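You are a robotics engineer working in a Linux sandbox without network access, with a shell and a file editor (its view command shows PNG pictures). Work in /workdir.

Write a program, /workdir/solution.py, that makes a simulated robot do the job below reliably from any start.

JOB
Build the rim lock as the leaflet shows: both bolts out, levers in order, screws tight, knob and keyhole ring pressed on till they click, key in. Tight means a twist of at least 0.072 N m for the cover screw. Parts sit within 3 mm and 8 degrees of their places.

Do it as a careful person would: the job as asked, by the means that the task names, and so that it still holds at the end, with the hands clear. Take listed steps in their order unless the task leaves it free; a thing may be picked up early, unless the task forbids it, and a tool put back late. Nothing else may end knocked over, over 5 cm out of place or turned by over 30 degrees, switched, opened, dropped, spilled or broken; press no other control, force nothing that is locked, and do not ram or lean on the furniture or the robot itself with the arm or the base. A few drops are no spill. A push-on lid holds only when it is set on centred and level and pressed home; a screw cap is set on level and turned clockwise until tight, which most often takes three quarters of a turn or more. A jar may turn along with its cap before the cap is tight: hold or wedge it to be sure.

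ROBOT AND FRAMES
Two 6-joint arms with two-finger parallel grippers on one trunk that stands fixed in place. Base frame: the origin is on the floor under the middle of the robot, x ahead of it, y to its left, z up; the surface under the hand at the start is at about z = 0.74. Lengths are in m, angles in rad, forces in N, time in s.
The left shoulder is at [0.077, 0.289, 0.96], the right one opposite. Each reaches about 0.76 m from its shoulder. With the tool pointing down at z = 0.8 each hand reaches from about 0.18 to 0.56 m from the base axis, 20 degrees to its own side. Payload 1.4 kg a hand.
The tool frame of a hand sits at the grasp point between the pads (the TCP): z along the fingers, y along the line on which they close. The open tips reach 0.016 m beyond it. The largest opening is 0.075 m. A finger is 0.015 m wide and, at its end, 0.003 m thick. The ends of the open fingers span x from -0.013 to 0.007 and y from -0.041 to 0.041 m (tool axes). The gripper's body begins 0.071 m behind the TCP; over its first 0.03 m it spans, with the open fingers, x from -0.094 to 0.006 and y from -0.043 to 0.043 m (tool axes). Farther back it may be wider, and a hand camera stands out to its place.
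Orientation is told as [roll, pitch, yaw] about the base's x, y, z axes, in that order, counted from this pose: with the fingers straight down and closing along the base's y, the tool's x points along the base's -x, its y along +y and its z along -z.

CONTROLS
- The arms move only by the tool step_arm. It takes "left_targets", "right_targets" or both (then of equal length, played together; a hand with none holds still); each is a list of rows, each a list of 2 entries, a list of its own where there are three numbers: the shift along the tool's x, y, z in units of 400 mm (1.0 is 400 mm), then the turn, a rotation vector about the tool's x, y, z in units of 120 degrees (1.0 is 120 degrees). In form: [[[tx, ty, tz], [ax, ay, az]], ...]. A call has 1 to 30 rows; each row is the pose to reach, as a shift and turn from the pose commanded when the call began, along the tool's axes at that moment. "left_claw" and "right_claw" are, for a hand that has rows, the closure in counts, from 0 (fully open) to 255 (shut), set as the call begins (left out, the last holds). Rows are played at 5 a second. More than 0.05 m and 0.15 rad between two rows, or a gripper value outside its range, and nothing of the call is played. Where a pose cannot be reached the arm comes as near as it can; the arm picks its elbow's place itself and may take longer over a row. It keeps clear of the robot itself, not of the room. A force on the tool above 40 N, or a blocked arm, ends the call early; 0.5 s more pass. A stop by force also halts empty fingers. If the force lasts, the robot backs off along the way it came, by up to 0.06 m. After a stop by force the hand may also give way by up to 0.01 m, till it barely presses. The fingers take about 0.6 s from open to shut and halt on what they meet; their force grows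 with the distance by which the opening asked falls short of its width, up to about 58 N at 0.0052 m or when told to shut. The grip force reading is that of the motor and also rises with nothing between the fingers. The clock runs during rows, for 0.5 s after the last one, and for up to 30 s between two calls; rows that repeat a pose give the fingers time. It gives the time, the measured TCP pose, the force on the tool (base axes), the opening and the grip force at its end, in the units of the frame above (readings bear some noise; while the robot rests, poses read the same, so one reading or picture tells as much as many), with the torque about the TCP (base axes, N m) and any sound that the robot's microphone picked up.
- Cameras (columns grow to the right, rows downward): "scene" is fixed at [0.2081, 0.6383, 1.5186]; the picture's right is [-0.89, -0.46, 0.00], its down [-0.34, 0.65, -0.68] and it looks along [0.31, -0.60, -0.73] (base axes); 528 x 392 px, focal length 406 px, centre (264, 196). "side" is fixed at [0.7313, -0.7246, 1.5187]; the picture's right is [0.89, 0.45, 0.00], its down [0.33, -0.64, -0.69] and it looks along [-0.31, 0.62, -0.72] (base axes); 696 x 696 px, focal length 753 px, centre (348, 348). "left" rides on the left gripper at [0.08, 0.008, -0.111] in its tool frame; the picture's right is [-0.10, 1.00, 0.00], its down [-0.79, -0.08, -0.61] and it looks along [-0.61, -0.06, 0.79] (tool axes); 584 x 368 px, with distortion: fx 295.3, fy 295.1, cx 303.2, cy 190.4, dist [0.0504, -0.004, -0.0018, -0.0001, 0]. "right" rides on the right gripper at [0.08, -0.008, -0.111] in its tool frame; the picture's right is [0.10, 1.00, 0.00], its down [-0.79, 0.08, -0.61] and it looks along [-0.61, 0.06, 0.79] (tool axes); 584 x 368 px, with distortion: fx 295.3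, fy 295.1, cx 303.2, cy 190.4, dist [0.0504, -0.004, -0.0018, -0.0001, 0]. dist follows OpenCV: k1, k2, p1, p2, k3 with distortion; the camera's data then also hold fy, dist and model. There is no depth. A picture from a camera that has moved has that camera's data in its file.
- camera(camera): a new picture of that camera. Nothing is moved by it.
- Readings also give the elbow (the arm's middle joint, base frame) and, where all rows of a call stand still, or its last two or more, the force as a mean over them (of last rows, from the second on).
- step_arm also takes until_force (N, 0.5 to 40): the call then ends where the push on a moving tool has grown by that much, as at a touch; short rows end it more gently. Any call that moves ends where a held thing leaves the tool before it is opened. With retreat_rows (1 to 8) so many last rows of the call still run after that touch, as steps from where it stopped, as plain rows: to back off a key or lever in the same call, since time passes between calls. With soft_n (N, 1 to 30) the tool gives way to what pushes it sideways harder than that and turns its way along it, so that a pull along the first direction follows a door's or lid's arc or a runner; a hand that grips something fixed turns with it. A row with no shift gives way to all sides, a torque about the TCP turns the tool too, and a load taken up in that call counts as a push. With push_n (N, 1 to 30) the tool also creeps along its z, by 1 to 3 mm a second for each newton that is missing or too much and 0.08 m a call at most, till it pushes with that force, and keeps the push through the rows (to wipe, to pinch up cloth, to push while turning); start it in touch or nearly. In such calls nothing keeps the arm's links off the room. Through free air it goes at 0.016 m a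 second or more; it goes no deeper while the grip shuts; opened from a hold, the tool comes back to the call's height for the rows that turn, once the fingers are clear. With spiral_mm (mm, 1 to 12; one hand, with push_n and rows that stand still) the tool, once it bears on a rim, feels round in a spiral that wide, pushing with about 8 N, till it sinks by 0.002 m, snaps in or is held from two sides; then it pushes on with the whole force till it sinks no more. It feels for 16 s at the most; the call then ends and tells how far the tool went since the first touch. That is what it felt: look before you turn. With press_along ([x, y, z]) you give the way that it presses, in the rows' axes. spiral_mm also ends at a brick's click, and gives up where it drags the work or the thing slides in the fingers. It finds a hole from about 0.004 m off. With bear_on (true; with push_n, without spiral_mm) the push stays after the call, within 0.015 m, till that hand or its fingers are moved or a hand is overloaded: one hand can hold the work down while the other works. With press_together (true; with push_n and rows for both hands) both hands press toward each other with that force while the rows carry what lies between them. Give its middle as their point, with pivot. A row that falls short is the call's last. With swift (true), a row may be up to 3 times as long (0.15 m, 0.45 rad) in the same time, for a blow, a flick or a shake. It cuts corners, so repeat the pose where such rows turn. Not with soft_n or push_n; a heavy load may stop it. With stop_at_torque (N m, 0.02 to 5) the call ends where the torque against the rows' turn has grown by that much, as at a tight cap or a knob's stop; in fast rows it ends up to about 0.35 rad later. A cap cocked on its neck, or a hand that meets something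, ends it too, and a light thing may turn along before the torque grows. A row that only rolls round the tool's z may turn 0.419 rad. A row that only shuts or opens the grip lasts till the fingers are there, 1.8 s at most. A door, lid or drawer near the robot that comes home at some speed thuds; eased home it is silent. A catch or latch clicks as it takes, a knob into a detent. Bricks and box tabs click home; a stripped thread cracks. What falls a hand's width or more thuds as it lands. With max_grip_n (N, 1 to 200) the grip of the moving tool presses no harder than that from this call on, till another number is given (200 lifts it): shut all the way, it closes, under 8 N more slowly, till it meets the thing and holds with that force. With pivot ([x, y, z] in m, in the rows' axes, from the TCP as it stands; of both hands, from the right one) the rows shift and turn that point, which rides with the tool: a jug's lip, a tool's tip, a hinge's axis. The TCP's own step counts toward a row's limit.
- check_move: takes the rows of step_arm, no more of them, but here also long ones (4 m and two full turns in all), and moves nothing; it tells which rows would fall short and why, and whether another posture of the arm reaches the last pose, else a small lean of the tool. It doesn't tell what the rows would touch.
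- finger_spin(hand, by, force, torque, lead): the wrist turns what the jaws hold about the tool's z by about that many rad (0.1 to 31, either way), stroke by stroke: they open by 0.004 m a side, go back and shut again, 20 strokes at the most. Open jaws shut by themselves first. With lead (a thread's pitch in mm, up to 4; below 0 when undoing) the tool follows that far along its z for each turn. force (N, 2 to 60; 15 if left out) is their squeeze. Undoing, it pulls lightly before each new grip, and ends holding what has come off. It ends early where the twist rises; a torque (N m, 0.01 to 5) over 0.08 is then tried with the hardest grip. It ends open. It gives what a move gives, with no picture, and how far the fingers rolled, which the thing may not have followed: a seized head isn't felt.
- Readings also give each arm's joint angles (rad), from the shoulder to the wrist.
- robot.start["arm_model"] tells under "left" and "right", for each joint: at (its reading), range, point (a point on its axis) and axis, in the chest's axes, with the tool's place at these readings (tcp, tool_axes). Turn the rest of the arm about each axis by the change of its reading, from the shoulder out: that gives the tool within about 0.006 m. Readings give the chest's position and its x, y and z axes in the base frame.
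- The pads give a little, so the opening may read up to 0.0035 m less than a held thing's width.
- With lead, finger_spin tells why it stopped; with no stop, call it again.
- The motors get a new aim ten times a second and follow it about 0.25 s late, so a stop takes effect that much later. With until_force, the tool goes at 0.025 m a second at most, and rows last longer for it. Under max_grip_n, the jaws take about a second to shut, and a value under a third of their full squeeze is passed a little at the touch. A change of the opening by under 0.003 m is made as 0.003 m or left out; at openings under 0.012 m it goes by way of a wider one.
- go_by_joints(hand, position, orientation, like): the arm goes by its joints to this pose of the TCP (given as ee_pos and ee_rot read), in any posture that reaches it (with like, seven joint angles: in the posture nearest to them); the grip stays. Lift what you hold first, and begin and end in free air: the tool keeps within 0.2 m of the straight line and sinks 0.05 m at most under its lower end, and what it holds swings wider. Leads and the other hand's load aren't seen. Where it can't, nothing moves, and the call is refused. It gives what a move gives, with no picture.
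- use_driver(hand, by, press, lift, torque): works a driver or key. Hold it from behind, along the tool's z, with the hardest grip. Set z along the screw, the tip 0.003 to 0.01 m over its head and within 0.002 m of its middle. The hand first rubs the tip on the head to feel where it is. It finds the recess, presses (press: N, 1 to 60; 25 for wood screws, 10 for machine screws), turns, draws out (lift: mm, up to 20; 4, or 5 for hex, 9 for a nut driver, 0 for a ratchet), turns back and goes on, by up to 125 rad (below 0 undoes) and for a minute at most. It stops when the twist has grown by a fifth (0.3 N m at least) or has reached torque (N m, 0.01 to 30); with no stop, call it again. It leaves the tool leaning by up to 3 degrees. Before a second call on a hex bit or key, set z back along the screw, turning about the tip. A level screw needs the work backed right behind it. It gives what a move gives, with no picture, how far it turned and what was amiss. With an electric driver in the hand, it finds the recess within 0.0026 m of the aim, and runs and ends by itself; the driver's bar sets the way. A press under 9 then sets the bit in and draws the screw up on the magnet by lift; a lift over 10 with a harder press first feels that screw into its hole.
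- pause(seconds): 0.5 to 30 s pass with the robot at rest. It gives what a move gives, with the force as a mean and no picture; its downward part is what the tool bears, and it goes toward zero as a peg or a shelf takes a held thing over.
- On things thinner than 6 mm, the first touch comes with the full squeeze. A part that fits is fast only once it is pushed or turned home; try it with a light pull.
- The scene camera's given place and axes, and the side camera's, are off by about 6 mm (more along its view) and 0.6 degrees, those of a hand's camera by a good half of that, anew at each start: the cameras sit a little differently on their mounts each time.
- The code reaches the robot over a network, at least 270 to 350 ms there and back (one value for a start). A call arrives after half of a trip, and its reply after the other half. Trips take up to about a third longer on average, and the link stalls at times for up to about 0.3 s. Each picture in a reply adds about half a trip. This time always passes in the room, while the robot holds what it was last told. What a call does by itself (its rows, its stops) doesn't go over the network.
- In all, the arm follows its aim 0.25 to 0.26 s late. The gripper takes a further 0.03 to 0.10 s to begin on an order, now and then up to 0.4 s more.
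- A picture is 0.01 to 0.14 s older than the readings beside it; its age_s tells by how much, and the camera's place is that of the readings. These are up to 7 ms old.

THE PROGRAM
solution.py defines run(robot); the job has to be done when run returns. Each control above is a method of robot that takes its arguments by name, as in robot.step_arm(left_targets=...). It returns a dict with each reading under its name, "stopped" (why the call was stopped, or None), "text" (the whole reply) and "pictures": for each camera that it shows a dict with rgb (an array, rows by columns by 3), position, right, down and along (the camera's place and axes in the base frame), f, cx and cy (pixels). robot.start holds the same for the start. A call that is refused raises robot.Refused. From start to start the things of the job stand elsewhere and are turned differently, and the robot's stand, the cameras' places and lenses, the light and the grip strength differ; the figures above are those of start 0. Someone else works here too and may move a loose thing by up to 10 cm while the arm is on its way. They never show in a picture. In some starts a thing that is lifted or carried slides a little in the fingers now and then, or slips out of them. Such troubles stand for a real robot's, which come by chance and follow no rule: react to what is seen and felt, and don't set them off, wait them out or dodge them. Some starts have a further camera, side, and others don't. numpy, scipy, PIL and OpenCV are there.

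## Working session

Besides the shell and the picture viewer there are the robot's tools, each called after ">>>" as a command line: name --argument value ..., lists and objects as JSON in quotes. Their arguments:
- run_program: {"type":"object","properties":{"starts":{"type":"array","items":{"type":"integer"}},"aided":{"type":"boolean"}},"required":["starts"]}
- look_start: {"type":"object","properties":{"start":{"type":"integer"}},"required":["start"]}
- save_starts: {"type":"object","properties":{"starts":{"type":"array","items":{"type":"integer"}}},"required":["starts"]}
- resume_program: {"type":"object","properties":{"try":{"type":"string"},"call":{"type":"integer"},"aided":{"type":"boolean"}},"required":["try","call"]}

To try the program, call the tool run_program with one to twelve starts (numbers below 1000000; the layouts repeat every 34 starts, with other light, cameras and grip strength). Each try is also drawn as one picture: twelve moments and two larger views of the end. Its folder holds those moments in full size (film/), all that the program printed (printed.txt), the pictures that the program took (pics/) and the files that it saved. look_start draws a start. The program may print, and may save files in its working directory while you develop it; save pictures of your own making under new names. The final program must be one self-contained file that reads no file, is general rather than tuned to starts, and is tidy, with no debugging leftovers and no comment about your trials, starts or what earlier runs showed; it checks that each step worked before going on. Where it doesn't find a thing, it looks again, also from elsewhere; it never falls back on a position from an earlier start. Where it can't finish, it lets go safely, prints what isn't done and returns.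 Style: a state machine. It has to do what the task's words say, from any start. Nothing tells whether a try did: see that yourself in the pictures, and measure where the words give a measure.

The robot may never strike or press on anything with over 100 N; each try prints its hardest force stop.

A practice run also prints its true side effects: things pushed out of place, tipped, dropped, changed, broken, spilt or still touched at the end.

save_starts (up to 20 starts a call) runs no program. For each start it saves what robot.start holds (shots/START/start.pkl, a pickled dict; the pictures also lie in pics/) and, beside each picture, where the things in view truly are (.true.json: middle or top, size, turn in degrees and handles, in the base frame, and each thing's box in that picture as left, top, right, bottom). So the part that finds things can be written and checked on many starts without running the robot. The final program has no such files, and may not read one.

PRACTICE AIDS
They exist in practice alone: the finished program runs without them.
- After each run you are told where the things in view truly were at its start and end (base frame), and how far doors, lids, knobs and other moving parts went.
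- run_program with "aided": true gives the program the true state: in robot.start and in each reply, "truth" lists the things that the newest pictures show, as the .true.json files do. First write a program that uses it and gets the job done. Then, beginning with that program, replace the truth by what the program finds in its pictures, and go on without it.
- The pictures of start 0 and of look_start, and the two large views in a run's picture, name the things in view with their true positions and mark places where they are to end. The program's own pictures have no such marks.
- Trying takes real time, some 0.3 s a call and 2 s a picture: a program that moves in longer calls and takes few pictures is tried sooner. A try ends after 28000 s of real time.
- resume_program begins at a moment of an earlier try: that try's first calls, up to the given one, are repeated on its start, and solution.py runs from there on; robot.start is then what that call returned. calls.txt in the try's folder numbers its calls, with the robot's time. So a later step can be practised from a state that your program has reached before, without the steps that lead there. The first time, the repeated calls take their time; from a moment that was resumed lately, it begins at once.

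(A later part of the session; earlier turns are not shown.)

```bash
cd /workdir; cat src/g_parts.py src/h_calib.py
```

```text
# ---------------------------------------------------------------- the parts and how to hold them

PAD = np.array([(x, 0, z) for z in np.arange(16, -12, -0.25) for x in np.arange(-27, 5.6, 0.25)
                if x >= -5.2 - (16 - z) * 0.8])
TILTS = steps(60, 7.5)
SPINS = [flat(0, 0, 0, yaw) for yaw in range(0, 360, 15)]


@dataclass
class Grip:
    tool: np.ndarray    # the tool's pose in the part's frame
    width: float
    slack: float        # how much wider than that the fingers come to it
    cost: float
    final: bool         # the part can be put home in this grip


def pinches(point, across, width, beyond, cost=0.0, final=True, down=-Z, tilts=TILTS, leans=(0,), slack=8.0):
    """Grips that close along `across` on a point, with the fingertips that far beyond it."""
    grips = []
    for tilt in tilts:
        r = turn(Y, tilt)
        depths = PAD @ r[2]
        spot = PAD[np.abs(depths - depths.max() + beyond) < 0.2].mean(0)
        for y, lean in itertools.product((across, -across), leans):
            axes = np.c_[np.cross(y, down), y, down] @ turn(X, lean)
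            grips.append(Grip(pose(point - axes @ r @ spot, axes @ r), width, slack,
                              cost + (lean / 12) ** 2, final and not lean))
    return grips


def round_about(point, width, beyond, yaws, cost=0.0):
    return [grip for yaw in yaws for grip in pinches(point, turn(Z, yaw) @ X, width, beyond, cost)]


def any_way(point, across, width, beyond, cost=1.0, down=-Z):
    """Grips from all sides on a line through a part. They only serve to carry it."""
    return [grip for quarter in range(4) for grip in pinches(point, across, width, beyond, cost, False,
                                                             turn(across, 90 * quarter) @ down, steps(45, 15), (-15, 0, 15))]


def askew(point, width, beyond, down):
    """Grips on a lying rod that bring it round as the fingers close."""
    return [grip for skew in (-40, -20, 20, 40)
            for grip in pinches(point, turn(down, skew) @ X, width, beyond, 1.5 + (skew / 25) ** 2, False, down,
                                steps(45, 15), (-15, 0, 15), 10 + abs(skew) / 4)]


def lying(shape, rotation=np.eye(3), height=0.0):
    """The pose in which a shape, so turned, rests with its middle over the origin."""
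    corners = np.vstack(shape.corners) @ rotation.T
    low, high = corners.min(0), corners.max(0)
    return pose((*-(low + high)[:2] / 2, height - low[2]), rotation)


@dataclass(eq=False)
class Thing:
    """Something on the bench, and how to know it in a picture."""
    name: str
    shape: Shape
    colour: str
    rests: list = None          # poses in which it may lie, the likeliest first
    mark: Shape = None          # the piece of it that has the colour, if not all
    ground: str = "table"       # what is seen round that piece; None for anything else
    cue: str = "shade"          # what shows its edges best against the table
    rock: float = 0.0           # mm and degrees by which it may lie off its resting pose
    twins: list = None          # turns that leave it as it was
    where: np.ndarray = None
    tumbled: bool = False       # it lies in none of its resting poses

    def __post_init__(self):
        self.rests = self.rests or [lying(self.shape)]
        self.twins = np.array(self.twins or [pose()])

    @property
    def middle(self):
        return apply(self.where, self.shape.centre)

    @property
    def looseness(self):
        """The spread of its pose, in base axes, about a fair guess of where it lies."""
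        return sigmas((5, 5, self.rock or 0.3), (self.rock or 0.2, self.rock or 0.2, 8))

    @property
    def least_score(self):
        """The share of its edges that has to show for it to count as seen."""
        return {"steel": 0.15, "brass": 0.35, "any": 0.45}.get(self.colour, 0.28)

    def nearest_rest(self, where):
        """The resting pose that is nearest to a fitted one."""
        rest, twin = min(itertools.product(self.rests, self.twins), key=lambda pair: np.linalg.norm(
            (pair[0][2] - (where @ pair[1])[2] + (0, 0, 0, TABLE)) * (50, 50, 50, 1)))
        turned = (where @ twin)[:3, :3] @ rest[:3, :3].T
        place = flat(0, 0, TABLE, heading(turned[:2, 0] + turned[1::-1, 1] * (1, -1))) @ rest @ inv(twin)
        return shifted(place, (apply(where, self.shape.centre) - apply(place, self.shape.centre)) * (1, 1, 0))

    def rests_at(self, where, within):
        """Tells whether a pose is within about so many mm of a resting one."""
        shift, angle = self.apart(where, self.nearest_rest(where))
        return shift < within + self.rock and angle < within * (2 + 40 / self.shape.radius) + self.rock

    def at_rest(self, where):
        return where if self.rock or self.tumbled else self.nearest_rest(where)

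    def lay(self, where, within):
        """Takes it to lie at a pose, or in the nearest resting pose if that is within so many mm."""
        self.tumbled = not self.rests_at(where, within)
        self.where = self.at_rest(where)

    def is_round(self, where):
        return len(self.twins) >= len(SPINS) and abs(where[2, 2]) > 0.9

    def apart(self, a, b):
        """By how many mm and degrees two poses of it differ."""
        shift = np.linalg.norm(twist_between(a, b, self.shape.centre)[:3])
        if len(self.twins) >= len(SPINS):
            cosine = a[:3, 2] @ b[:3, 2]
            return shift, np.degrees(np.arccos(min(1.0, abs(cosine) if self.shape in (SPRING, RING) else cosine)))
        return shift, min(angle_between(a @ twin, b) for twin in self.twins)


@dataclass(eq=False)
class Part(Thing):
    """A piece of the lock, and how it goes in."""
    home: np.ndarray = None     # its pose in the case's frame
    entry: float = 0.0          # how far above its home it begins to be guided
    drop: float = 0.0           # how far above its home the fingers may stop
    enough: float = 2.5         # up to this far above its home it may be let go
    weight: float = 0.2
    slides: bool = False        # nothing holds it in its place along its x
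    tip: tuple = (0, 0, 0)      # the point of it that has the least room going in
    grips: list = None
    finish: str = None          # "screw" or "press", if it has to be made fast
    failed_grips: list = field(default_factory=list)
    fast: bool = False
    fitted: bool = False

    def is_in(self, home):
        """Tells whether it has gone into its place, whether or not it has been made fast."""
        shift = twist_between(home, self.where, self.shape.centre)
        proud = self.enough + 1 if self.finish else 2.1 + self.drop / 2
        return np.hypot(*shift[:2]) < 2.4 and -2.5 < shift[2] < proud and self.apart(home, self.where)[1] < 6.5

    def shunned(self, tools):
        """An extra cost on the grips that are like one that has failed."""
        return sum(1.5 * np.exp(((tools[:, :3, :3] * t[:3, :3]).sum((1, 2)) - 3) * 4) for t in self.failed_grips)


def fixtures():
    return (Thing("case", CASE, "dark", [pose()], mark=Shape(box(-75, 75, -56, 56, 8, RIM)), ground="warm"),
            Thing("lever rack", RACK, "warm"), Thing("spindle stand", STAND, "warm"),
            Thing("screwdriver", DRIVER, "any", [lying(DRIVER, turn(Y, 92))], twins=SPINS))


def works():
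    """The parts that go into the case, in the leaflet's order."""
    yield Part("deadbolt", DEADBOLT, "brass", home=pose((*PIVOT, FLOOR)), entry=19, weight=1.45, slides=True, tip=(30, 0, 0),
               grips=pinches((78, 0, 9), Y, 24, 3) + pinches((101, 0, 10), Y, 24, 2, 1)
               + pinches((88.5, 0, 10), X, 36.1, 4, 0.3) + any_way((80, 0, 8), Y, 24, 3)
               + any_way((80, 0, 8), Z, 16, 3, down=Y) + any_way((35, 0, 1.5), Y, 20, 2, 2))
    tail = Shape(Prism(arc(0, 0, 9.5, 98, 262) + [(31, -13.8), (31, 10), (20.3, 12.3)], 0, 3))
    flat_grips = (pinches((42, 0, 1.5), Y, 28, 2.0) + pinches((42, 0, 1.5), Y, 28, 1.3, 0.5)
                  + pinches((12.4, 0, 1.5), X, 43.8, 1.3, 3, False, slack=4.5)
                  + pinches((60, 0, 1.5), X, 8, 1.3, 3.5, False, slack=4.5)
                  + any_way((42, 0, 1.5), Y, 28, 2.5, 2) + any_way((55, 0, 1.5), Y, 28, 1.5, 2)
                  + any_way((0, 0, 1.5), Y, 19.2, 1.5, 2) + any_way((20, 0, 1.5), Z, 3, 0.5, 2, Y))
    for k, colour in enumerate(("red", "yellow", "green", "blue", "white")):
        yield Part(f"{colour} lever", LEVER, colour, [lying(LEVER, height=14), lying(LEVER)], tail, None,
                   home=pose((*PIVOT, 15 + 3 * k)), entry=16 - 3 * k, drop=0.3, enough=min(4, 14.4 - 3 * k), weight=0.4,
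                   grips=flat_grips)
    yield Part("latch", LATCH, "brass", home=pose((-55.5, LATCH_LINE, FLOOR)), entry=19, weight=0.85, slides=True, tip=(85, 0, 0),
               grips=pinches((66, 0, 1.8), Y, 10, 1.8, 0.5) + pinches((127.5, 7, 11), X, 34, 2.5, 0.5)
               + any_way((119, 0, 8), Y, 20, 3, 0.5) + any_way((119, 0, 8), Z, 16, 3, down=Y)
               + any_way((85, 0, 1.8), Y, 10, 1.8))
    yield Part("follower", FOLLOWER, "brass", home=flat(*HUB, FLOOR, -90), entry=9, enough=3,
               grips=round_about((0, 0, 15.3), 17.8, 2.7, range(0, 180, 15), 0.4)
               + round_about((0, 0, 13), 17.8, 4, range(60, 121, 15)) + any_way((0, 0, 9), Y, 17.8, 3)
               + any_way((0, 0, 9), Z, 18, 3, down=Y) + any_way((23, 0, 9.5), Y, 7, 2.5, 2))
    yield Part("spring", SPRING, "steel", [lying(SPRING, turn(Y, 90), 0.4)], cue="tint",
               twins=[spin @ pose(r=turn(X, flip)) for spin in SPINS[::2] for flip in (0, 180)],
               home=pose((40.5, LATCH_LINE, 21.5), turn(Y, 90)), entry=12.5, drop=2, enough=4.5,
               grips=pinches((0, 0, 0), Y, 12, 2.5, down=X) + pinches((0, 0, 0), Y, 12, 2.5, 0.7, down=X, slack=4.5)
               + any_way((0, 0, 8), Y, 12, 3) + pinches((0, 0, 0), Z, 27, 3.5, 2, False, down=X))


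def trim():
    """The cover and what goes onto it, in the leaflet's order."""
    yield Part("cover", COVER, "dark", [lying(COVER, height=8)], rock=12, home=pose((0, 0, RIM)), entry=4.3,
               enough=2, weight=2.9, tip=(-46, 0, 0),
               grips=[grip for off in steps(75, 15) for grip in round_about((*HUB, 9), 23.8, 5, [22 + off], (off / 35) ** 2)])
    level = turn(X, 79.5) @ -Z
    by_head = (pinches((0, 0, 15.9), X, 8.8, 3.5, tilts=[0]) + pinches((0, 0, 15.9), X, 8.8, 4, 1, down=level)
               + pinches((0, 0, 6.5), X, 4.9, 2.4, 0.5, False, level, leans=(-15, 0, 15))
               + pinches((0, 0, 15.9), X, 8.8, 2.5, 1.2, False, level, leans=(-20, -10, 10, 20))
               + askew((0, 0, 7), 4.9, 2.4, level))
    for name, hole in zip(("first", "second"), SCREW_HOLES):
        yield Part(f"{name} screw", SCREW, "steel", [lying(SCREW, turn(X, -79.5))], cue="tint", twins=SPINS,
                   home=pose((*hole, LID - 14)), entry=14, drop=6, enough=8.5, grips=by_head, finish="screw")
    yield Part("spindle", SPINDLE, "steel", twins=SPINS[::6], home=flat(*HUB, FLOOR), entry=33.5, enough=6,
               grips=round_about((0, 0, 47), 7.7, 7, range(0, 90, 15)) + pinches((0, 0, 49), X, 7.7, 3.5, 1, down=Y)
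               + any_way((0, 0, 20), X, 8, 3.5))
    yield Part("rose", ROSE, "brass", twins=SPINS, home=pose((*HUB, LID)), entry=11.5, enough=4, weight=0.45,
               grips=pinches((0, 0, 1.2), X, 46, 1.2) + pinches((0, 0, 1.2), X, 46, 3, 1, False, Z)
               + pinches((0, 0, 1.2), X, 46, 3, 2, False, Y))
    yield Part("keyhole ring", RING, "brass", twins=[spin @ flip for spin in SPINS for flip in (pose(), pose(9 * Z, turn(X, 180)))],
               home=pose((*RING_SEAT, LID)), entry=4.2, finish="press",
               grips=pinches((0, 0, 6.3), X, 32, 3.2) + pinches((0, 0, 4.5), X, 32, 3, 1, False, Y))
    yield Part("knob", KNOB, "white", twins=SPINS, home=pose((*HUB, 45.5)), entry=20.5, enough=15, weight=1.4, finish="press",
               grips=pinches((0, 0, 32.3), X, 48.8, 10) + any_way((0, 0, 32.3), X, 48.8, 8) + any_way((0, 0, 8), X, 22.4, 4)
               + [grip for slope, width in ((30, 45.2), (45, 41.3), (60, 36.9)) for grip in pinches(
                   (0, 0, 32.3), turn(Y, slope) @ X, width, 8, slope / 12, False, turn(Y, slope) @ -Z, steps(75, 7.5))])
    level = turn(X, 97) @ -Z
    yield Part("key", KEY, "steel", [lying(KEY, turn(X, -97))], cue="tint", home=pose((*KEYHOLE, FLOOR)), entry=26, enough=3,
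               grips=pinches((0, 0, 76), Y, 3.6, 13) + pinches((0, 0, 73.5), X, 32, 7, 0.5)
               + [grip for z in (38, 26) for grip in pinches((0, 0, z), X, 6, 4, (38 - z) / 12, False, level, leans=steps(30, 10))]
               + askew((0, 0, 38), 6, 4, level) + any_way((0, 0, 38), X, 6, 3, 1.5) + any_way((0, 0, 38), Y, 6, 3, 1.5))


# ---------------------------------------------------------------- calibration against the things on the bench

class Sighting:
    """A thing's pose relative to the camera, as one picture has it."""
    UNMODELLED = sigmas(0.4, 0.4)

    def __init__(self, match, thing, found):
        self.view, self.thing, self.score = match.views[0], thing, match.score(found)
        self.seen = inv(self.view.camera) @ found
        by_size = np.r_[(apply(found, thing.shape.centre) - self.view.eye) * 0.5 / thing.shape.radius, 0, 0, 0]
        self.weight = np.linalg.inv(2 * match.covariance + np.diag(self.UNMODELLED ** 2) + np.outer(by_size, by_size))

    def miss(self, errors):
        camera = self.view.arm.camera(self.view.reading, errors)
        return twist_between(self.thing.where, camera @ self.seen, self.thing.shape.centre)


def first_sighting(case, view):
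    """Sights the case from a camera whose own pose is known only roughly."""
    fits = []
    for _, place in likely_places(case, pose(), [view], [], 1):
        middle = apply(place, CASE.centre)
        along, distance = unit(middle - view.eye), np.linalg.norm(middle - view.eye)
        across = unit(np.cross(along, view.camera[:3, 1]))
        frame = pose(middle, np.c_[across, np.cross(along, across), along])
        for flip in (0, 180):
            match = Match([view], CASE)
            found = match.search(place @ flat(0, 0, 0, flip), frame, steps(10, 2), steps(10, 2),
                                 steps(0.081, 0.02) * distance, steps(4, 4), steps(4, 4), steps(4, 2))
            found = match.refine(match.refine(found, frame, sigmas(15, 4)), frame, sigmas(15, 4))
            fits.append(Sighting(match, case, found))
    fits.sort(key=lambda fit: -fit.score)
    return fits[0] if fits and fits[0].score > max(0.28, 1.12 * fits[1].score) else None


def next_sighting(thing, view, others):
    """Sights a thing whose place is known to some millimetres."""
    if view.sees(apply(thing.where, thing.shape.some(40)), others).mean() < 0.5:
        return None
    match, frame = Match([view], thing.shape, others, thing.cue), pose(apply(thing.where, thing.shape.centre))
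    found = match.search(thing.where, frame, steps(7, 1), steps(7, 1), steps(4, 2), [0], [0], steps(1, 1))
    sighting = Sighting(match, thing, match.refine(found, frame, sigmas(6, 1.5)))
    return sighting if sighting.score > 0.33 else None


def adjust(arms, sightings):
    """Sets the arms' errors and the things' poses so that all sightings agree."""
    things = list(dict.fromkeys(s.thing for s in sightings))
    doubts = [Arm.ERROR_DOUBT] * len(arms) + [thing.looseness * (10, 10, 1, 1, 1, 1) for thing in things]
    doubt = np.concatenate(doubts)
    slots = dict(zip([*arms, *things], np.split(np.arange(len(doubt)), np.cumsum([len(d) for d in doubts]))))
    state = np.concatenate([*[arm.errors for arm in arms], np.zeros(6 * len(things))])
    for thing in things:
        thing.where = thing.at_rest(thing.where)
    for tolerance in (1e4, 100, 20, 8, 8):
        normal, pull = np.diag(doubt ** -2.0), -state / doubt ** 2
        for s in sightings:
            errors, rows = s.view.arm.errors, np.zeros((6, len(doubt)))
            miss = s.miss(errors)
            rows[:, slots[s.thing]] = -np.eye(6)
            for slot, step in zip(slots[s.view.arm], np.diag(Arm.ERROR_DOUBT / 100)):
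                rows[:, slot] = (s.miss(errors + step) - miss) / step.sum()
            weight = s.weight / (1 + miss @ s.weight @ miss / tolerance)
            normal += rows.T @ weight @ rows
            pull -= rows.T @ weight @ miss
        step = np.linalg.solve(normal, pull)
        state += step
        for arm in arms:
            arm.errors = state[slots[arm]].copy()
        for thing in things:
            thing.where = nudged(thing.where, step[slots[thing]], apply(thing.where, thing.shape.centre))


def varied_vantages(arm, spot, count):
    """Poses that look at a spot from postures as unlike one another as can be, in a short round."""
    tools, slants = map(np.concatenate, zip(*[arm.vantages(spot, [d]) for d in (230, 290, 360, 430)]))
    tools = tools[slants <= max(45, np.median(slants))]
    joints = arm.rough_joints(tools) * (2, 1.5, 1.5, 1, 1.5, 0.6)
    chosen = [np.argmin(arm.effort(tools))]
    while len(chosen) < count:
        chosen.append(np.linalg.norm(joints[:, None] - joints[chosen], axis=2).min(1).argmax())
    return tools[sorted(chosen, key=lambda k: joints[k, 5])]
```

```bash
cd /workdir; cat src/i_bench.py src/j_plan.py
```

```text
# ---------------------------------------------------------------- what is known of the bench

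class Bench:
    """The things on the bench, where they are, and the pictures that tell so."""
    HEADROOM, CLOSE = 22, (200, 230, 270, 340, 420)
    SPOTS = np.array(list(itertools.product(range(210, 820, 20), range(-530, 540, 20), [TABLE])))

    def __init__(self, arms):
        self.arms = arms
        self.case, self.rack, self.stand, self.driver = fixtures()
        self.parts = [*works(), *trim()]
        self.named = {part.name: part for part in self.parts}
        self.things = [self.case, self.rack, self.stand, self.driver, *self.parts]
        self.views, self.bench_views, self.lock_views = [], [], []
        self.rounds = 0
        self.clutter = None

    def others(self, *things):
        return [(other.shape, other.where) for other in self.things if other.where is not None and other not in things]

    def over_lock(self, point, margin):
        return all(np.abs(apply(inv(self.case.where), point)[:2]) < np.add((75, 56), margin))

    def match(self, views, part, where):
        """A match for a part near a pose, by the cue that shows its edges best there."""
        cue = "shade" if self.over_lock(apply(where, part.shape.centre), 5) else part.cue
        return Match(views, part.shape, self.others(part), cue)

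    def roof(self, points):
        """The height of whatever stands on the bench beneath or beside each point."""
        heights = self.clutter.roof(points)
        for shape, where in self.others():
            corners = apply(where, np.vstack(shape.corners))
            near = ((points > corners.min(0) - 20) & (points < corners.max(0) + 20))[..., :2].all(-1)
            heights[near] = np.maximum(heights[near], corners[:, 2].max())
        return heights

    def leaflet_gap(self, points):
        return self.clutter.leaflet_gap(points)

    def use(self, arm):
        """Gets the other arm out of the way of this one."""
        for other in self.arms:
            if other is not arm:
                other.park()
        return arm

    def look_at(self, spot, distances=CLOSE):
        """A picture of a spot from the hand that can see it from most nearly above."""
        def awkwardness(arm):
            tools, flaws = arm.vantages(spot, distances)
            return (flaws + 0.05 * arm.effort(tools)).min(initial=np.inf)
        return self.use(min(self.arms, key=awkwardness)).look_at(spot, distances)

    def look_twice(self, spot, distances=CLOSE):
        """Two pictures of a spot from well apart, or none if it is out of reach."""
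        (_, tools), arm = min(((arm.stereo(spot, distances), arm) for arm in self.arms), key=lambda pair: pair[0][0])
        return [self.look_from(arm, tool) for tool in tools]

    def look_from(self, arm, tool):
        self.use(arm).open_wide()
        arm.travel(tool)
        return arm.look()

    # ---- surveying

    def look_round(self):
        """Takes pictures till every spot of the bench has been in plain sight, each time from other places."""
        rng, views, wanted = np.random.default_rng(self.rounds), [], np.ones(len(self.SPOTS), np.float32)
        self.rounds += 1
        for arm in self.arms:
            self.use(arm).open_wide()
            own = arm.sign * self.SPOTS[:, 1] > 0
            tools = np.concatenate([rng.permutation(arm.vantages(spot, [340])[0])[:12] for spot in rng.choice(self.SPOTS[own], 200)])
            clarities, chosen = clarity(arm.look(), tools @ arm.mount, self.SPOTS), []
            while (gains := np.minimum(clarities, wanted) @ (own * wanted ** 2)).max() > 1.5:
                chosen.append(gains.argmax())
                wanted = np.maximum(wanted - clarities[chosen[-1]], 0)
            while chosen:
                views.append(self.look_from(arm, tools[chosen.pop(arm.effort(tools[chosen]).argmin())]))
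        return views

    def calibrate(self, sightings):
        adjust(self.arms, sightings)
        for view in self.views:
            view.arm.place(view)

    def settle_case(self, sightings):
        """Calibrates on the largest group of sightings of the case that agree."""
        poses = [sighting.view.camera @ sighting.seen for sighting in sightings]
        agree = np.array([[np.linalg.norm((a - b)[:3, 3]) < 50 and angle_between(a, b) < 15 for b in poses] for a in poses])
        best = np.argmax(agree @ [sighting.score for sighting in sightings])
        self.case.where = poses[best]
        self.calibrate(list(itertools.compress(sightings, agree[best])))

    def survey(self):
        """Finds the case, measures the arms against it, and then finds everything else."""
        self.bench_views = self.look_round()
        self.views += self.bench_views
        for arm in self.arms:
            own = [view for view in self.views if view.arm is arm]
            arm.find_eye([view.picture for view in own])
            for view in own:
                arm.place(view)
        self.views += [self.look_at(place[:3, 3], [380]) for _, place in likely_places(self.case, pose(), self.views, [], 1)]
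        sightings = list(filter(None, (first_sighting(self.case, view) for view in self.views)))
        if not sightings:
            raise Setback("the lock case was not found")
        self.settle_case(sightings)
        for arm in self.arms[::-1]:
            for tool in varied_vantages(arm, self.case.middle, 6):
                self.views.append(self.look_from(arm, tool))
                sightings += filter(None, [first_sighting(self.case, self.views[-1])])
        self.settle_case(sightings)
        plain = [part for part in self.parts if part.colour != "steel"]
        things = [self.rack, self.stand, *sorted(plain, key=lambda part: -part.shape.radius)]
        for _ in range(2):
            for thing in things:
                self.locate(thing, self.views)
            self.calibrate([sighting for view in self.views for thing in (self.case, *things)
                            if thing.where is not None and (sighting := next_sighting(thing, view, self.others(thing)))])
        self.locate(self.driver, self.views)
        self.named["spindle"].where = None if self.stand.where is None else shifted(self.stand.where, Z * 4)
        for name in ("key", "spring", "first screw", "second screw"):
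            self.identify(self.named[name], self.views)
        self.clutter = Clutter(self.views, self.others())
        for arm in self.arms:
            arm.ground = self
        self.lock_views = [self.register(view) for view in self.look_twice(self.case.middle, (230, 260))]
        for view in self.views + self.lock_views:
            view.keep(self.things)

    def sightings(self, thing, views):
        """The places at which some pictures may show a thing, as (likelihood, pose), the likeliest first."""
        for rest in thing.rests:
            bottom = TABLE + apply(rest, np.vstack(thing.shape.corners))[:, 2].min()
            found = search(thing, rest, views, self.others(thing) if bottom < TABLE + 10 else self.others(thing, self.rack))
            if found and found[0][0] > 0.4 * thing.least_score:
                return found
        return []

    def locate(self, thing, views):
        """Looks for a thing in some pictures, and tells how likely it is to lie where it was found."""
        likelihood, where = (self.sightings(thing, views) or [(0, None)])[0]
        thing.where, thing.tumbled = where if likelihood > thing.least_score / 2 else None, False
        return likelihood

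    def identify(self, part, views):
        """Locates a part with close looks at its likeliest places, since from afar a stain or a glint may pass for it."""
        part.where = None
        for _, where in self.sightings(part, views)[:4]:
            views += self.look_twice(apply(where, part.shape.centre))
            if self.locate(part, views) > 0.5 * part.least_score + 0.12:
                break
        return part.where is not None

    def sight_lock(self, view, *in_front):
        """The case's pose as a close picture has it."""
        cover = self.named["cover"]
        anchor, place = (cover, cover.home) if cover.fitted else (self.case, pose())
        match = Match([view], anchor.shape, [*self.others(anchor), *in_front])
        _, found = track(match, anchor.where, pose(anchor.middle), sigmas((1.5, 1.5, 0.6), (0.3, 0.3, 0.7)),
                         (steps(6, 1), steps(6, 1), [0], [0], [0], steps(2, 1)))
        return found @ inv(place)

    def register(self, view):
        """Corrects a picture's camera so that it shows the case where that is known to be."""
        view.camera = self.case.where @ inv(self.sight_lock(view)) @ view.camera
        return view


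class Clutter:
    """Where the table bears something that is none of the known things."""
    HEIGHT, LAYER = 28, 12

    def __init__(self, views, known):
        chart = Chart(views, TABLE + 3, known, "table")
        x, y = np.moveaxis(chart.cells[..., :2], -1, 0)
        taken = ndimage.binary_opening(chart.looks[0] < -0.5, np.ones((4, 4)))
        leaflet = ndimage.binary_opening(taken & (x > LEAFLET_FOOT) & (np.abs(y) < 500), np.ones((12, 50)))
        foot = ndimage.minimum_filter1d(np.where(leaflet, x, np.inf).min(0), 25)
        heights = np.where(leaflet, np.minimum((x - foot) / LEAFLET_SLOPE, LEAFLET_TOP), -1)
        heights[-1] = LEAFLET_TOP
        self.low = chart.low
        self.distances = np.array([ndimage.distance_transform_edt(~solid).astype(np.float16) * Chart.CELL for solid in (
            taken, *[heights >= level for level in range(0, LEAFLET_TOP + 1, self.LAYER)])])

    def _at(self, layers, points):
        cells = np.clip(np.rint((points[..., :2] - self.low) / Chart.CELL), 0, np.array(self.distances.shape[1:]) - 1)
        return self.distances[(layers, *np.moveaxis(cells.astype(int), -1, 0))]

    def gap(self, points):
        return np.maximum(self._at(0, points), points[..., 2] - TABLE - self.HEIGHT)

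    def roof(self, points):
        tall = np.where(points[..., 0] > LEAFLET_FOOT + 80, 100, self.HEIGHT + 10)
        return TABLE + np.where(self._at(0, points) < 20, tall, 10)

    def leaflet_gap(self, points):
        """How far points stay from the leaflet that leans at the back of the bench."""
        up = points[..., 2] - TABLE
        return np.maximum(self._at(1 + up.clip(0, LEAFLET_TOP).astype(int) // self.LAYER, points), up - LEAFLET_TOP)


# ---------------------------------------------------------------- choosing hands and grips

RELEASE = 3.5
HAND = hand_points(0)
SPREAD = hand_points(1) - HAND
SIGHT = np.linspace((80, 0, -111), (15, 0, 16), 10)
MARGIN = np.clip(-HAND[:, 2] - 10, 0, 35) / 5


def moved(tools, by):
    tools = tools.copy()
    tools[..., :3, 3] += by
    return tools


def hand_at(tools, openings):
    return apply_each(tools, HAND + SPREAD * np.asarray(openings)[..., None, None])


def spread_out(tools, costs, count):
    """Indices of up to so many cheap grips that differ in their attitudes."""
    costs, chosen = costs.copy(), []
    while len(chosen) < count and np.isfinite(costs).any():
        chosen.append(costs.argmin())
        likeness = (tools[:, :3, :3] * tools[chosen[-1], :3, :3]).sum((1, 2))
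        costs += np.exp((likeness - 3) * 8)
        costs[chosen[-1]] = np.inf
    return np.array(chosen, int)


@dataclass
class Plan:
    """A hand takes a part and puts it home, or sets it down at `stop`, or holds it out there for the other.

    With `drag` it only lays a fingertip on the part and draws it that far.
    """
    cost: float = np.inf
    arm: Arm = None
    grip: Grip = None
    stop: np.ndarray = None
    taker: Arm = None
    taker_grip: Grip = None
    drag: np.ndarray = None


def cheapest(*plans):
    return min(plans, key=lambda plan: plan.cost, default=Plan())


class Planner:
    """Weighs all grips of a part by reach and clearance, for each hand and each way to its home."""
    RELAY, HANDOVER = 3.0, 3.5
    MEETING = np.array([330.0, 0.0, TABLE + 190])

    def __init__(self, bench, part):
        self.bench, self.part, self.others = bench, part, bench.others(part)
        grips = [g for g in part.grips if (part.shape.gap(hand_at(g.tool, g.width + g.slack)) - MARGIN).min() > 0.4]
        self.grips = [Grip(twin @ g.tool, g.width, g.slack, g.cost, g.final) for twin in part.twins for g in grips]
        self.tools, self.widths, self.slacks, self.own, final = (np.array([getattr(g, key) for g in self.grips])
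                                                                 for key in ("tool", "width", "slack", "cost", "final"))
        self.own += part.shunned(self.tools)
        self.home = {}
        for arm in bench.arms:
            costs = np.full(len(final), np.inf)
            costs[final] = self.home_costs(arm, self.tools[final], self.widths[final])
            self.home[arm] = np.tile(costs.reshape(len(part.twins), -1).min(0), len(part.twins))

    # ---- what a pose of the hand costs

    def reach_costs(self, arm, tools, rise):
        leeway = np.minimum(arm.leeway(tools), arm.leeway(moved(tools, rise)))
        return np.where(leeway > 2, 5 / np.maximum(leeway, 1) + 2.5 * (1 + tools[..., 2, 2]), np.inf)

    def costs(self, arm, tools, widths, slacks, rise, most=400):
        """The cost of each pose of the hand, which comes to it from `rise` away."""
        costs = self.reach_costs(arm, tools, rise)
        ok = np.isfinite(costs) & (platform_gap(apply_each(tools, SIGHT)) > 8).all(1)
        heights = tools[ok, 2, :3] @ HAND.T + tools[ok, 2, :3] @ SPREAD.T * widths[ok, None] + tools[ok, 2, 3:]
        ok[ok] = (heights - MARGIN > TABLE - 0.6).all(1)
        rise = np.broadcast_to(rise, (len(tools), 3))
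        for some in np.array_split(np.flatnonzero(ok), ok.sum() // most + 1):
            points = hand_at(tools[some], (widths + slacks)[some])
            free = ((self.bench.leaflet_gap(points) > MARGIN) & (platform_gap(points) > 25)).all(1)
            room = np.min([(gaps(points + share * rise[some, None], self.others) - MARGIN).min(1)
                           for share in (0, 0.2, 0.5)], axis=0)
            cluttered = (self.bench.clutter.gap(points) < MARGIN + 1).mean(1)
            costs[some] += np.where(free & (room > 0), np.maximum(3 - room, 0) ** 2 / 4, np.inf) + 4 * np.sqrt(cluttered)
        return np.where(ok, costs, np.inf)

    def home_costs(self, arm, tools, widths, lift=0.0):
        home = shifted(self.bench.case.where @ self.part.home, Z * (self.part.drop + lift))
        steepness = unit(apply_each(home @ tools, SIGHT[:1])[:, 0] - apply(home, self.part.tip))[:, 2]
        return self.costs(arm, home @ tools, widths, RELEASE, Z * (self.part.entry + 15)) + 2 * (1 - steepness)

    def pick_costs(self, arm, where, among=slice(None)):
        tools = where @ self.tools[among]
        return self.costs(arm, tools, self.widths[among], self.slacks[among], 30 * way_in(tools)) + self.own[among]

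    def down_costs(self, arm, places, tools, widths):
        """What it costs to set the part down in some grips, and by how much it falls as the fingers touch first."""
        falls = np.maximum(TABLE - hand_at(places @ tools, widths)[..., 2].min(1), 0)
        return self.costs(arm, moved(places @ tools, falls[:, None] * Z), widths, 8, 35 * Z) + falls / 3, falls

    # ---- the ways home

    def without_stop(self, picks):
        plans = []
        for arm, costs in picks.items():
            g = np.argmin(costs + self.home[arm])
            plans.append(Plan(costs[g] + self.home[arm][g], arm, self.grips[g]))
        return cheapest(*plans)

    def handovers(self, arm, among):
        """For each of some grips, the best plan that passes the part on to the other hand."""
        taker = next(other for other in self.bench.arms if other is not arm)
        onward = self.home[taker] + self.own
        takes = spread_out(self.tools, onward, 40)
        attitudes = Rotation.random(700, random_state=0).as_matrix()
        stops = np.array([pose(self.MEETING - r @ self.part.shape.centre, r) for r in attitudes])
        give, take = (self.reach_costs(a, t := stops[:, None] @ self.tools[k], -45 * t[..., :3, 2])
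                      + 3 * np.maximum(a.sign * t[..., 1, 2] + 0.4, 0) for a, k in ((arm, among), (taker, takes)))
        plans = []
        for column, g in enumerate(among):
            giver = [(shape, self.tools[g] @ where) for shape, where in hand_shapes(self.widths[g] + RELEASE)]
            room = np.min([(gaps(hand_at(self.tools[takes] @ pose(-Z * back), (self.widths + self.slacks)[takes]), giver)
                            - MARGIN).min(1, initial=99) for back in (0, 15)], axis=0)
            total = give[:, column, None] + take + onward[takes] + np.where(room > 0.5, 3 / np.maximum(room, 0.5), np.inf)
            plans.append(Plan())
            if np.isfinite(total).any():
                stop, t = np.unravel_index(total.argmin(), total.shape)
                plans[-1] = Plan(total.min() + self.HANDOVER, arm, self.grips[g], stops[stop], taker, self.grips[takes[t]])
        return plans

    def with_handover(self, picks):
        plans = []
        for arm, costs in picks.items():
            among = spread_out(self.tools, costs, 25)
            for g, plan in zip(among, self.handovers(arm, among)):
                plan.cost += costs[g]
                plans.append(plan)
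        return cheapest(*plans)

    def free_places(self, rest):
        """Poses on the table, in one attitude, with room all round."""
        rng = np.random.default_rng(len(self.part.failed_grips))
        places = np.array([flat(x, y, TABLE, yaw) @ rest for x, y, yaw in rng.uniform((250, -400, 0), (520, 400, 360), (2500, 3))])
        points = apply_each(places, self.part.shape.some(60))
        room = np.minimum(gaps(points, self.others), self.bench.clutter.gap(points)).min(1)
        return places[(room > min(11, room.max() - 0.1)) & (points[..., 0].min(1) > 225)][:600]

    def with_relay(self, picks, rest, onward):
        """The best plan that sets the part down, in that attitude, where a hand can take it better."""
        places = self.free_places(rest)
        upright = 3 * (1 + (rest @ self.tools)[:, 2, 2])
        firsts = {arm: spread_out(self.tools, costs + upright, 30) for arm, costs in picks.items()}
        seconds = {arm: spread_out(self.tools, costs + self.own + upright, 40) for arm, costs in onward.items()}
        rough = sum(np.min([(self.reach_costs(arm, places[:, None] @ self.tools[among], 45 * Z) + costs[arm][among])
                            .min(1, initial=np.inf) for arm, among in side.items()], axis=0)
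                    for side, costs in ((firsts, picks), (seconds, onward)))
        best = Plan()
        for place in places[np.argsort(rough)[:25]]:
            again = min((self.pick_costs(arm, place, among) + onward[arm][among]).min(initial=np.inf)
                        for arm, among in seconds.items())
            for arm, among in firsts.items():
                costs, falls = self.down_costs(arm, place, self.tools[among], self.widths[among])
                total = picks[arm][among] + costs + again + self.RELAY
                if total.min(initial=np.inf) < best.cost:
                    k = total.argmin()
                    best = Plan(total[k], arm, self.grips[among[k]], shifted(place, falls[k] * Z))
        return best

    def drags(self):
        """The shifts along the bench that have room, and what taking the part costs after each."""
        part = self.part
        points = apply(part.where, part.shape.some(80))
        among = np.flatnonzero((part.where @ self.tools)[:, 2, 2] < -0.5)
        among = among[::len(among) // 700 + 1]
        for by in (turn(Z, yaw) @ X * length for yaw in range(0, 360, 30) for length in (25, 55, 90)):
            swept = points + np.linspace(by / 6, by, 8)[:, None] + Z
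            if gaps(swept, self.others).min() > 0 and self.bench.clutter.gap(swept[-1]).min() > 0 and swept[..., 0].min() > 215:
                cost = min(self.pick_costs(arm, shifted(part.where, by), among).min(initial=np.inf) for arm in self.bench.arms)
                yield by, min(cost, 20 + (part.middle + by)[0] / 50) + np.linalg.norm(by) / 40

    def with_drag(self):
        """The best plan that draws the part, under a fingertip, to where it can be taken."""
        part, plans = self.part, []
        skin = apply(part.where, part.shape.skin)
        crest = skin[skin[:, 2] > skin[:, 2].max() - 1.5]
        turns = Rotation.random(5000, random_state=len(part.failed_grips)).as_matrix()
        drags = sorted(self.drags(), key=lambda drag: drag[1])[:5]
        for arm, opening in itertools.product(self.bench.arms, (0.0, WIDEST)):
            spot = crest[np.argmin(np.linalg.norm(crest - arm.linkage.base, axis=1)
                                   + 2 * np.linalg.norm(crest - part.middle, axis=1))]
            tips = hand_points(opening)[:20] @ np.swapaxes(turns, 1, 2)
            lowest = np.exp(tips[..., 2:].min(1, keepdims=True) - tips[..., 2:])
            tools = np.array([pose(spot - tip, r) for tip, r in zip((tips * lowest).sum(1) / lowest.sum(1), turns)])
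            tools = tools[(turns[:, 2, 2] < -0.3) & (turns[:, 2, 0] < 0.6)]
            widths = np.full(len(tools), opening)
            costs = self.costs(arm, tools, widths, 0, 20 * Z) + opening / 50 + part.shunned(inv(part.where) @ tools)
            among = np.argsort(costs)[:60]
            for by, onward in drags:
                total = costs[among] + sum(self.costs(arm, moved(tools[among], share * by), widths[among], 0, 20 * Z)
                                           for share in (0.5, 1)) / 4
                tool = inv(part.where) @ tools[among[total.argmin()]]
                plans.append(Plan(total.min() + onward, arm, Grip(tool, opening, 0, 0, False), drag=by))
        return cheapest(*plans)

    def for_pressing(self):
        """The hand and grip that take the part most nearly upright in its home."""
        home = self.bench.case.where @ self.part.home
        slants = np.degrees(np.arccos(np.clip(-(home @ self.tools)[:, 2, 2], -1, 1)))
        return self.without_stop({arm: self.pick_costs(arm, home) + slants for arm in self.bench.arms})

    def best(self):
        part = self.part
        picks = {arm: self.pick_costs(arm, part.where) for arm in self.bench.arms}
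        upright = lying(part.shape, part.rests[0][:3, :3])
        plan = self.without_stop(picks)
        if plan.cost > self.RELAY + 1.5:
            plan = cheapest(plan, self.with_relay(picks, upright, self.home))
        if plan.cost > self.HANDOVER + 3:
            plan = cheapest(plan, self.with_handover(picks))
        if not np.isfinite(plan.cost):
            rest = lying(part.shape, part.where[:3, :3])
            onward = {arm: np.full(len(self.grips), np.inf) for arm in self.bench.arms}
            for arm, costs in onward.items():
                among = spread_out(self.tools, self.own + 10 * (1 + (rest @ self.tools)[:, 2, 2]), 25)
                costs[among] = [p.cost for p in self.handovers(arm, among)]
            plan = self.with_relay(picks, rest, onward)
        return plan if np.isfinite(plan.cost) else self.with_drag()

    def face_home(self, hold):
        """Takes the held part as that of its twins which goes home best, and tells whether it can go home at all."""
        in_hands = hold.in_hand @ self.part.twins
        costs = self.home_costs(hold.arm, np.linalg.inv(in_hands), np.full(len(in_hands), hold.grip.width), 2.0)
        hold.in_hand, hold.seat = in_hands[costs.argmin()], hold.seat @ self.part.twins[costs.argmin()]
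        return np.isfinite(costs.min())

    def way_down(self, hold):
        """A place on the table for a part that is in a hand, in its usual attitude if that can be."""
        for attitude in (self.part.rests[0], hold.where):
            places = self.free_places(lying(self.part.shape, attitude[:3, :3]))
            costs, falls = self.down_costs(hold.arm, places, inv(hold.in_hand), np.full(len(places), hold.arm.opening))
            if np.isfinite(costs).any():
                return shifted(places[costs.argmin()], falls[costs.argmin()] * Z)
        raise Setback(f"there is no place to set the {self.part.name} down")
```

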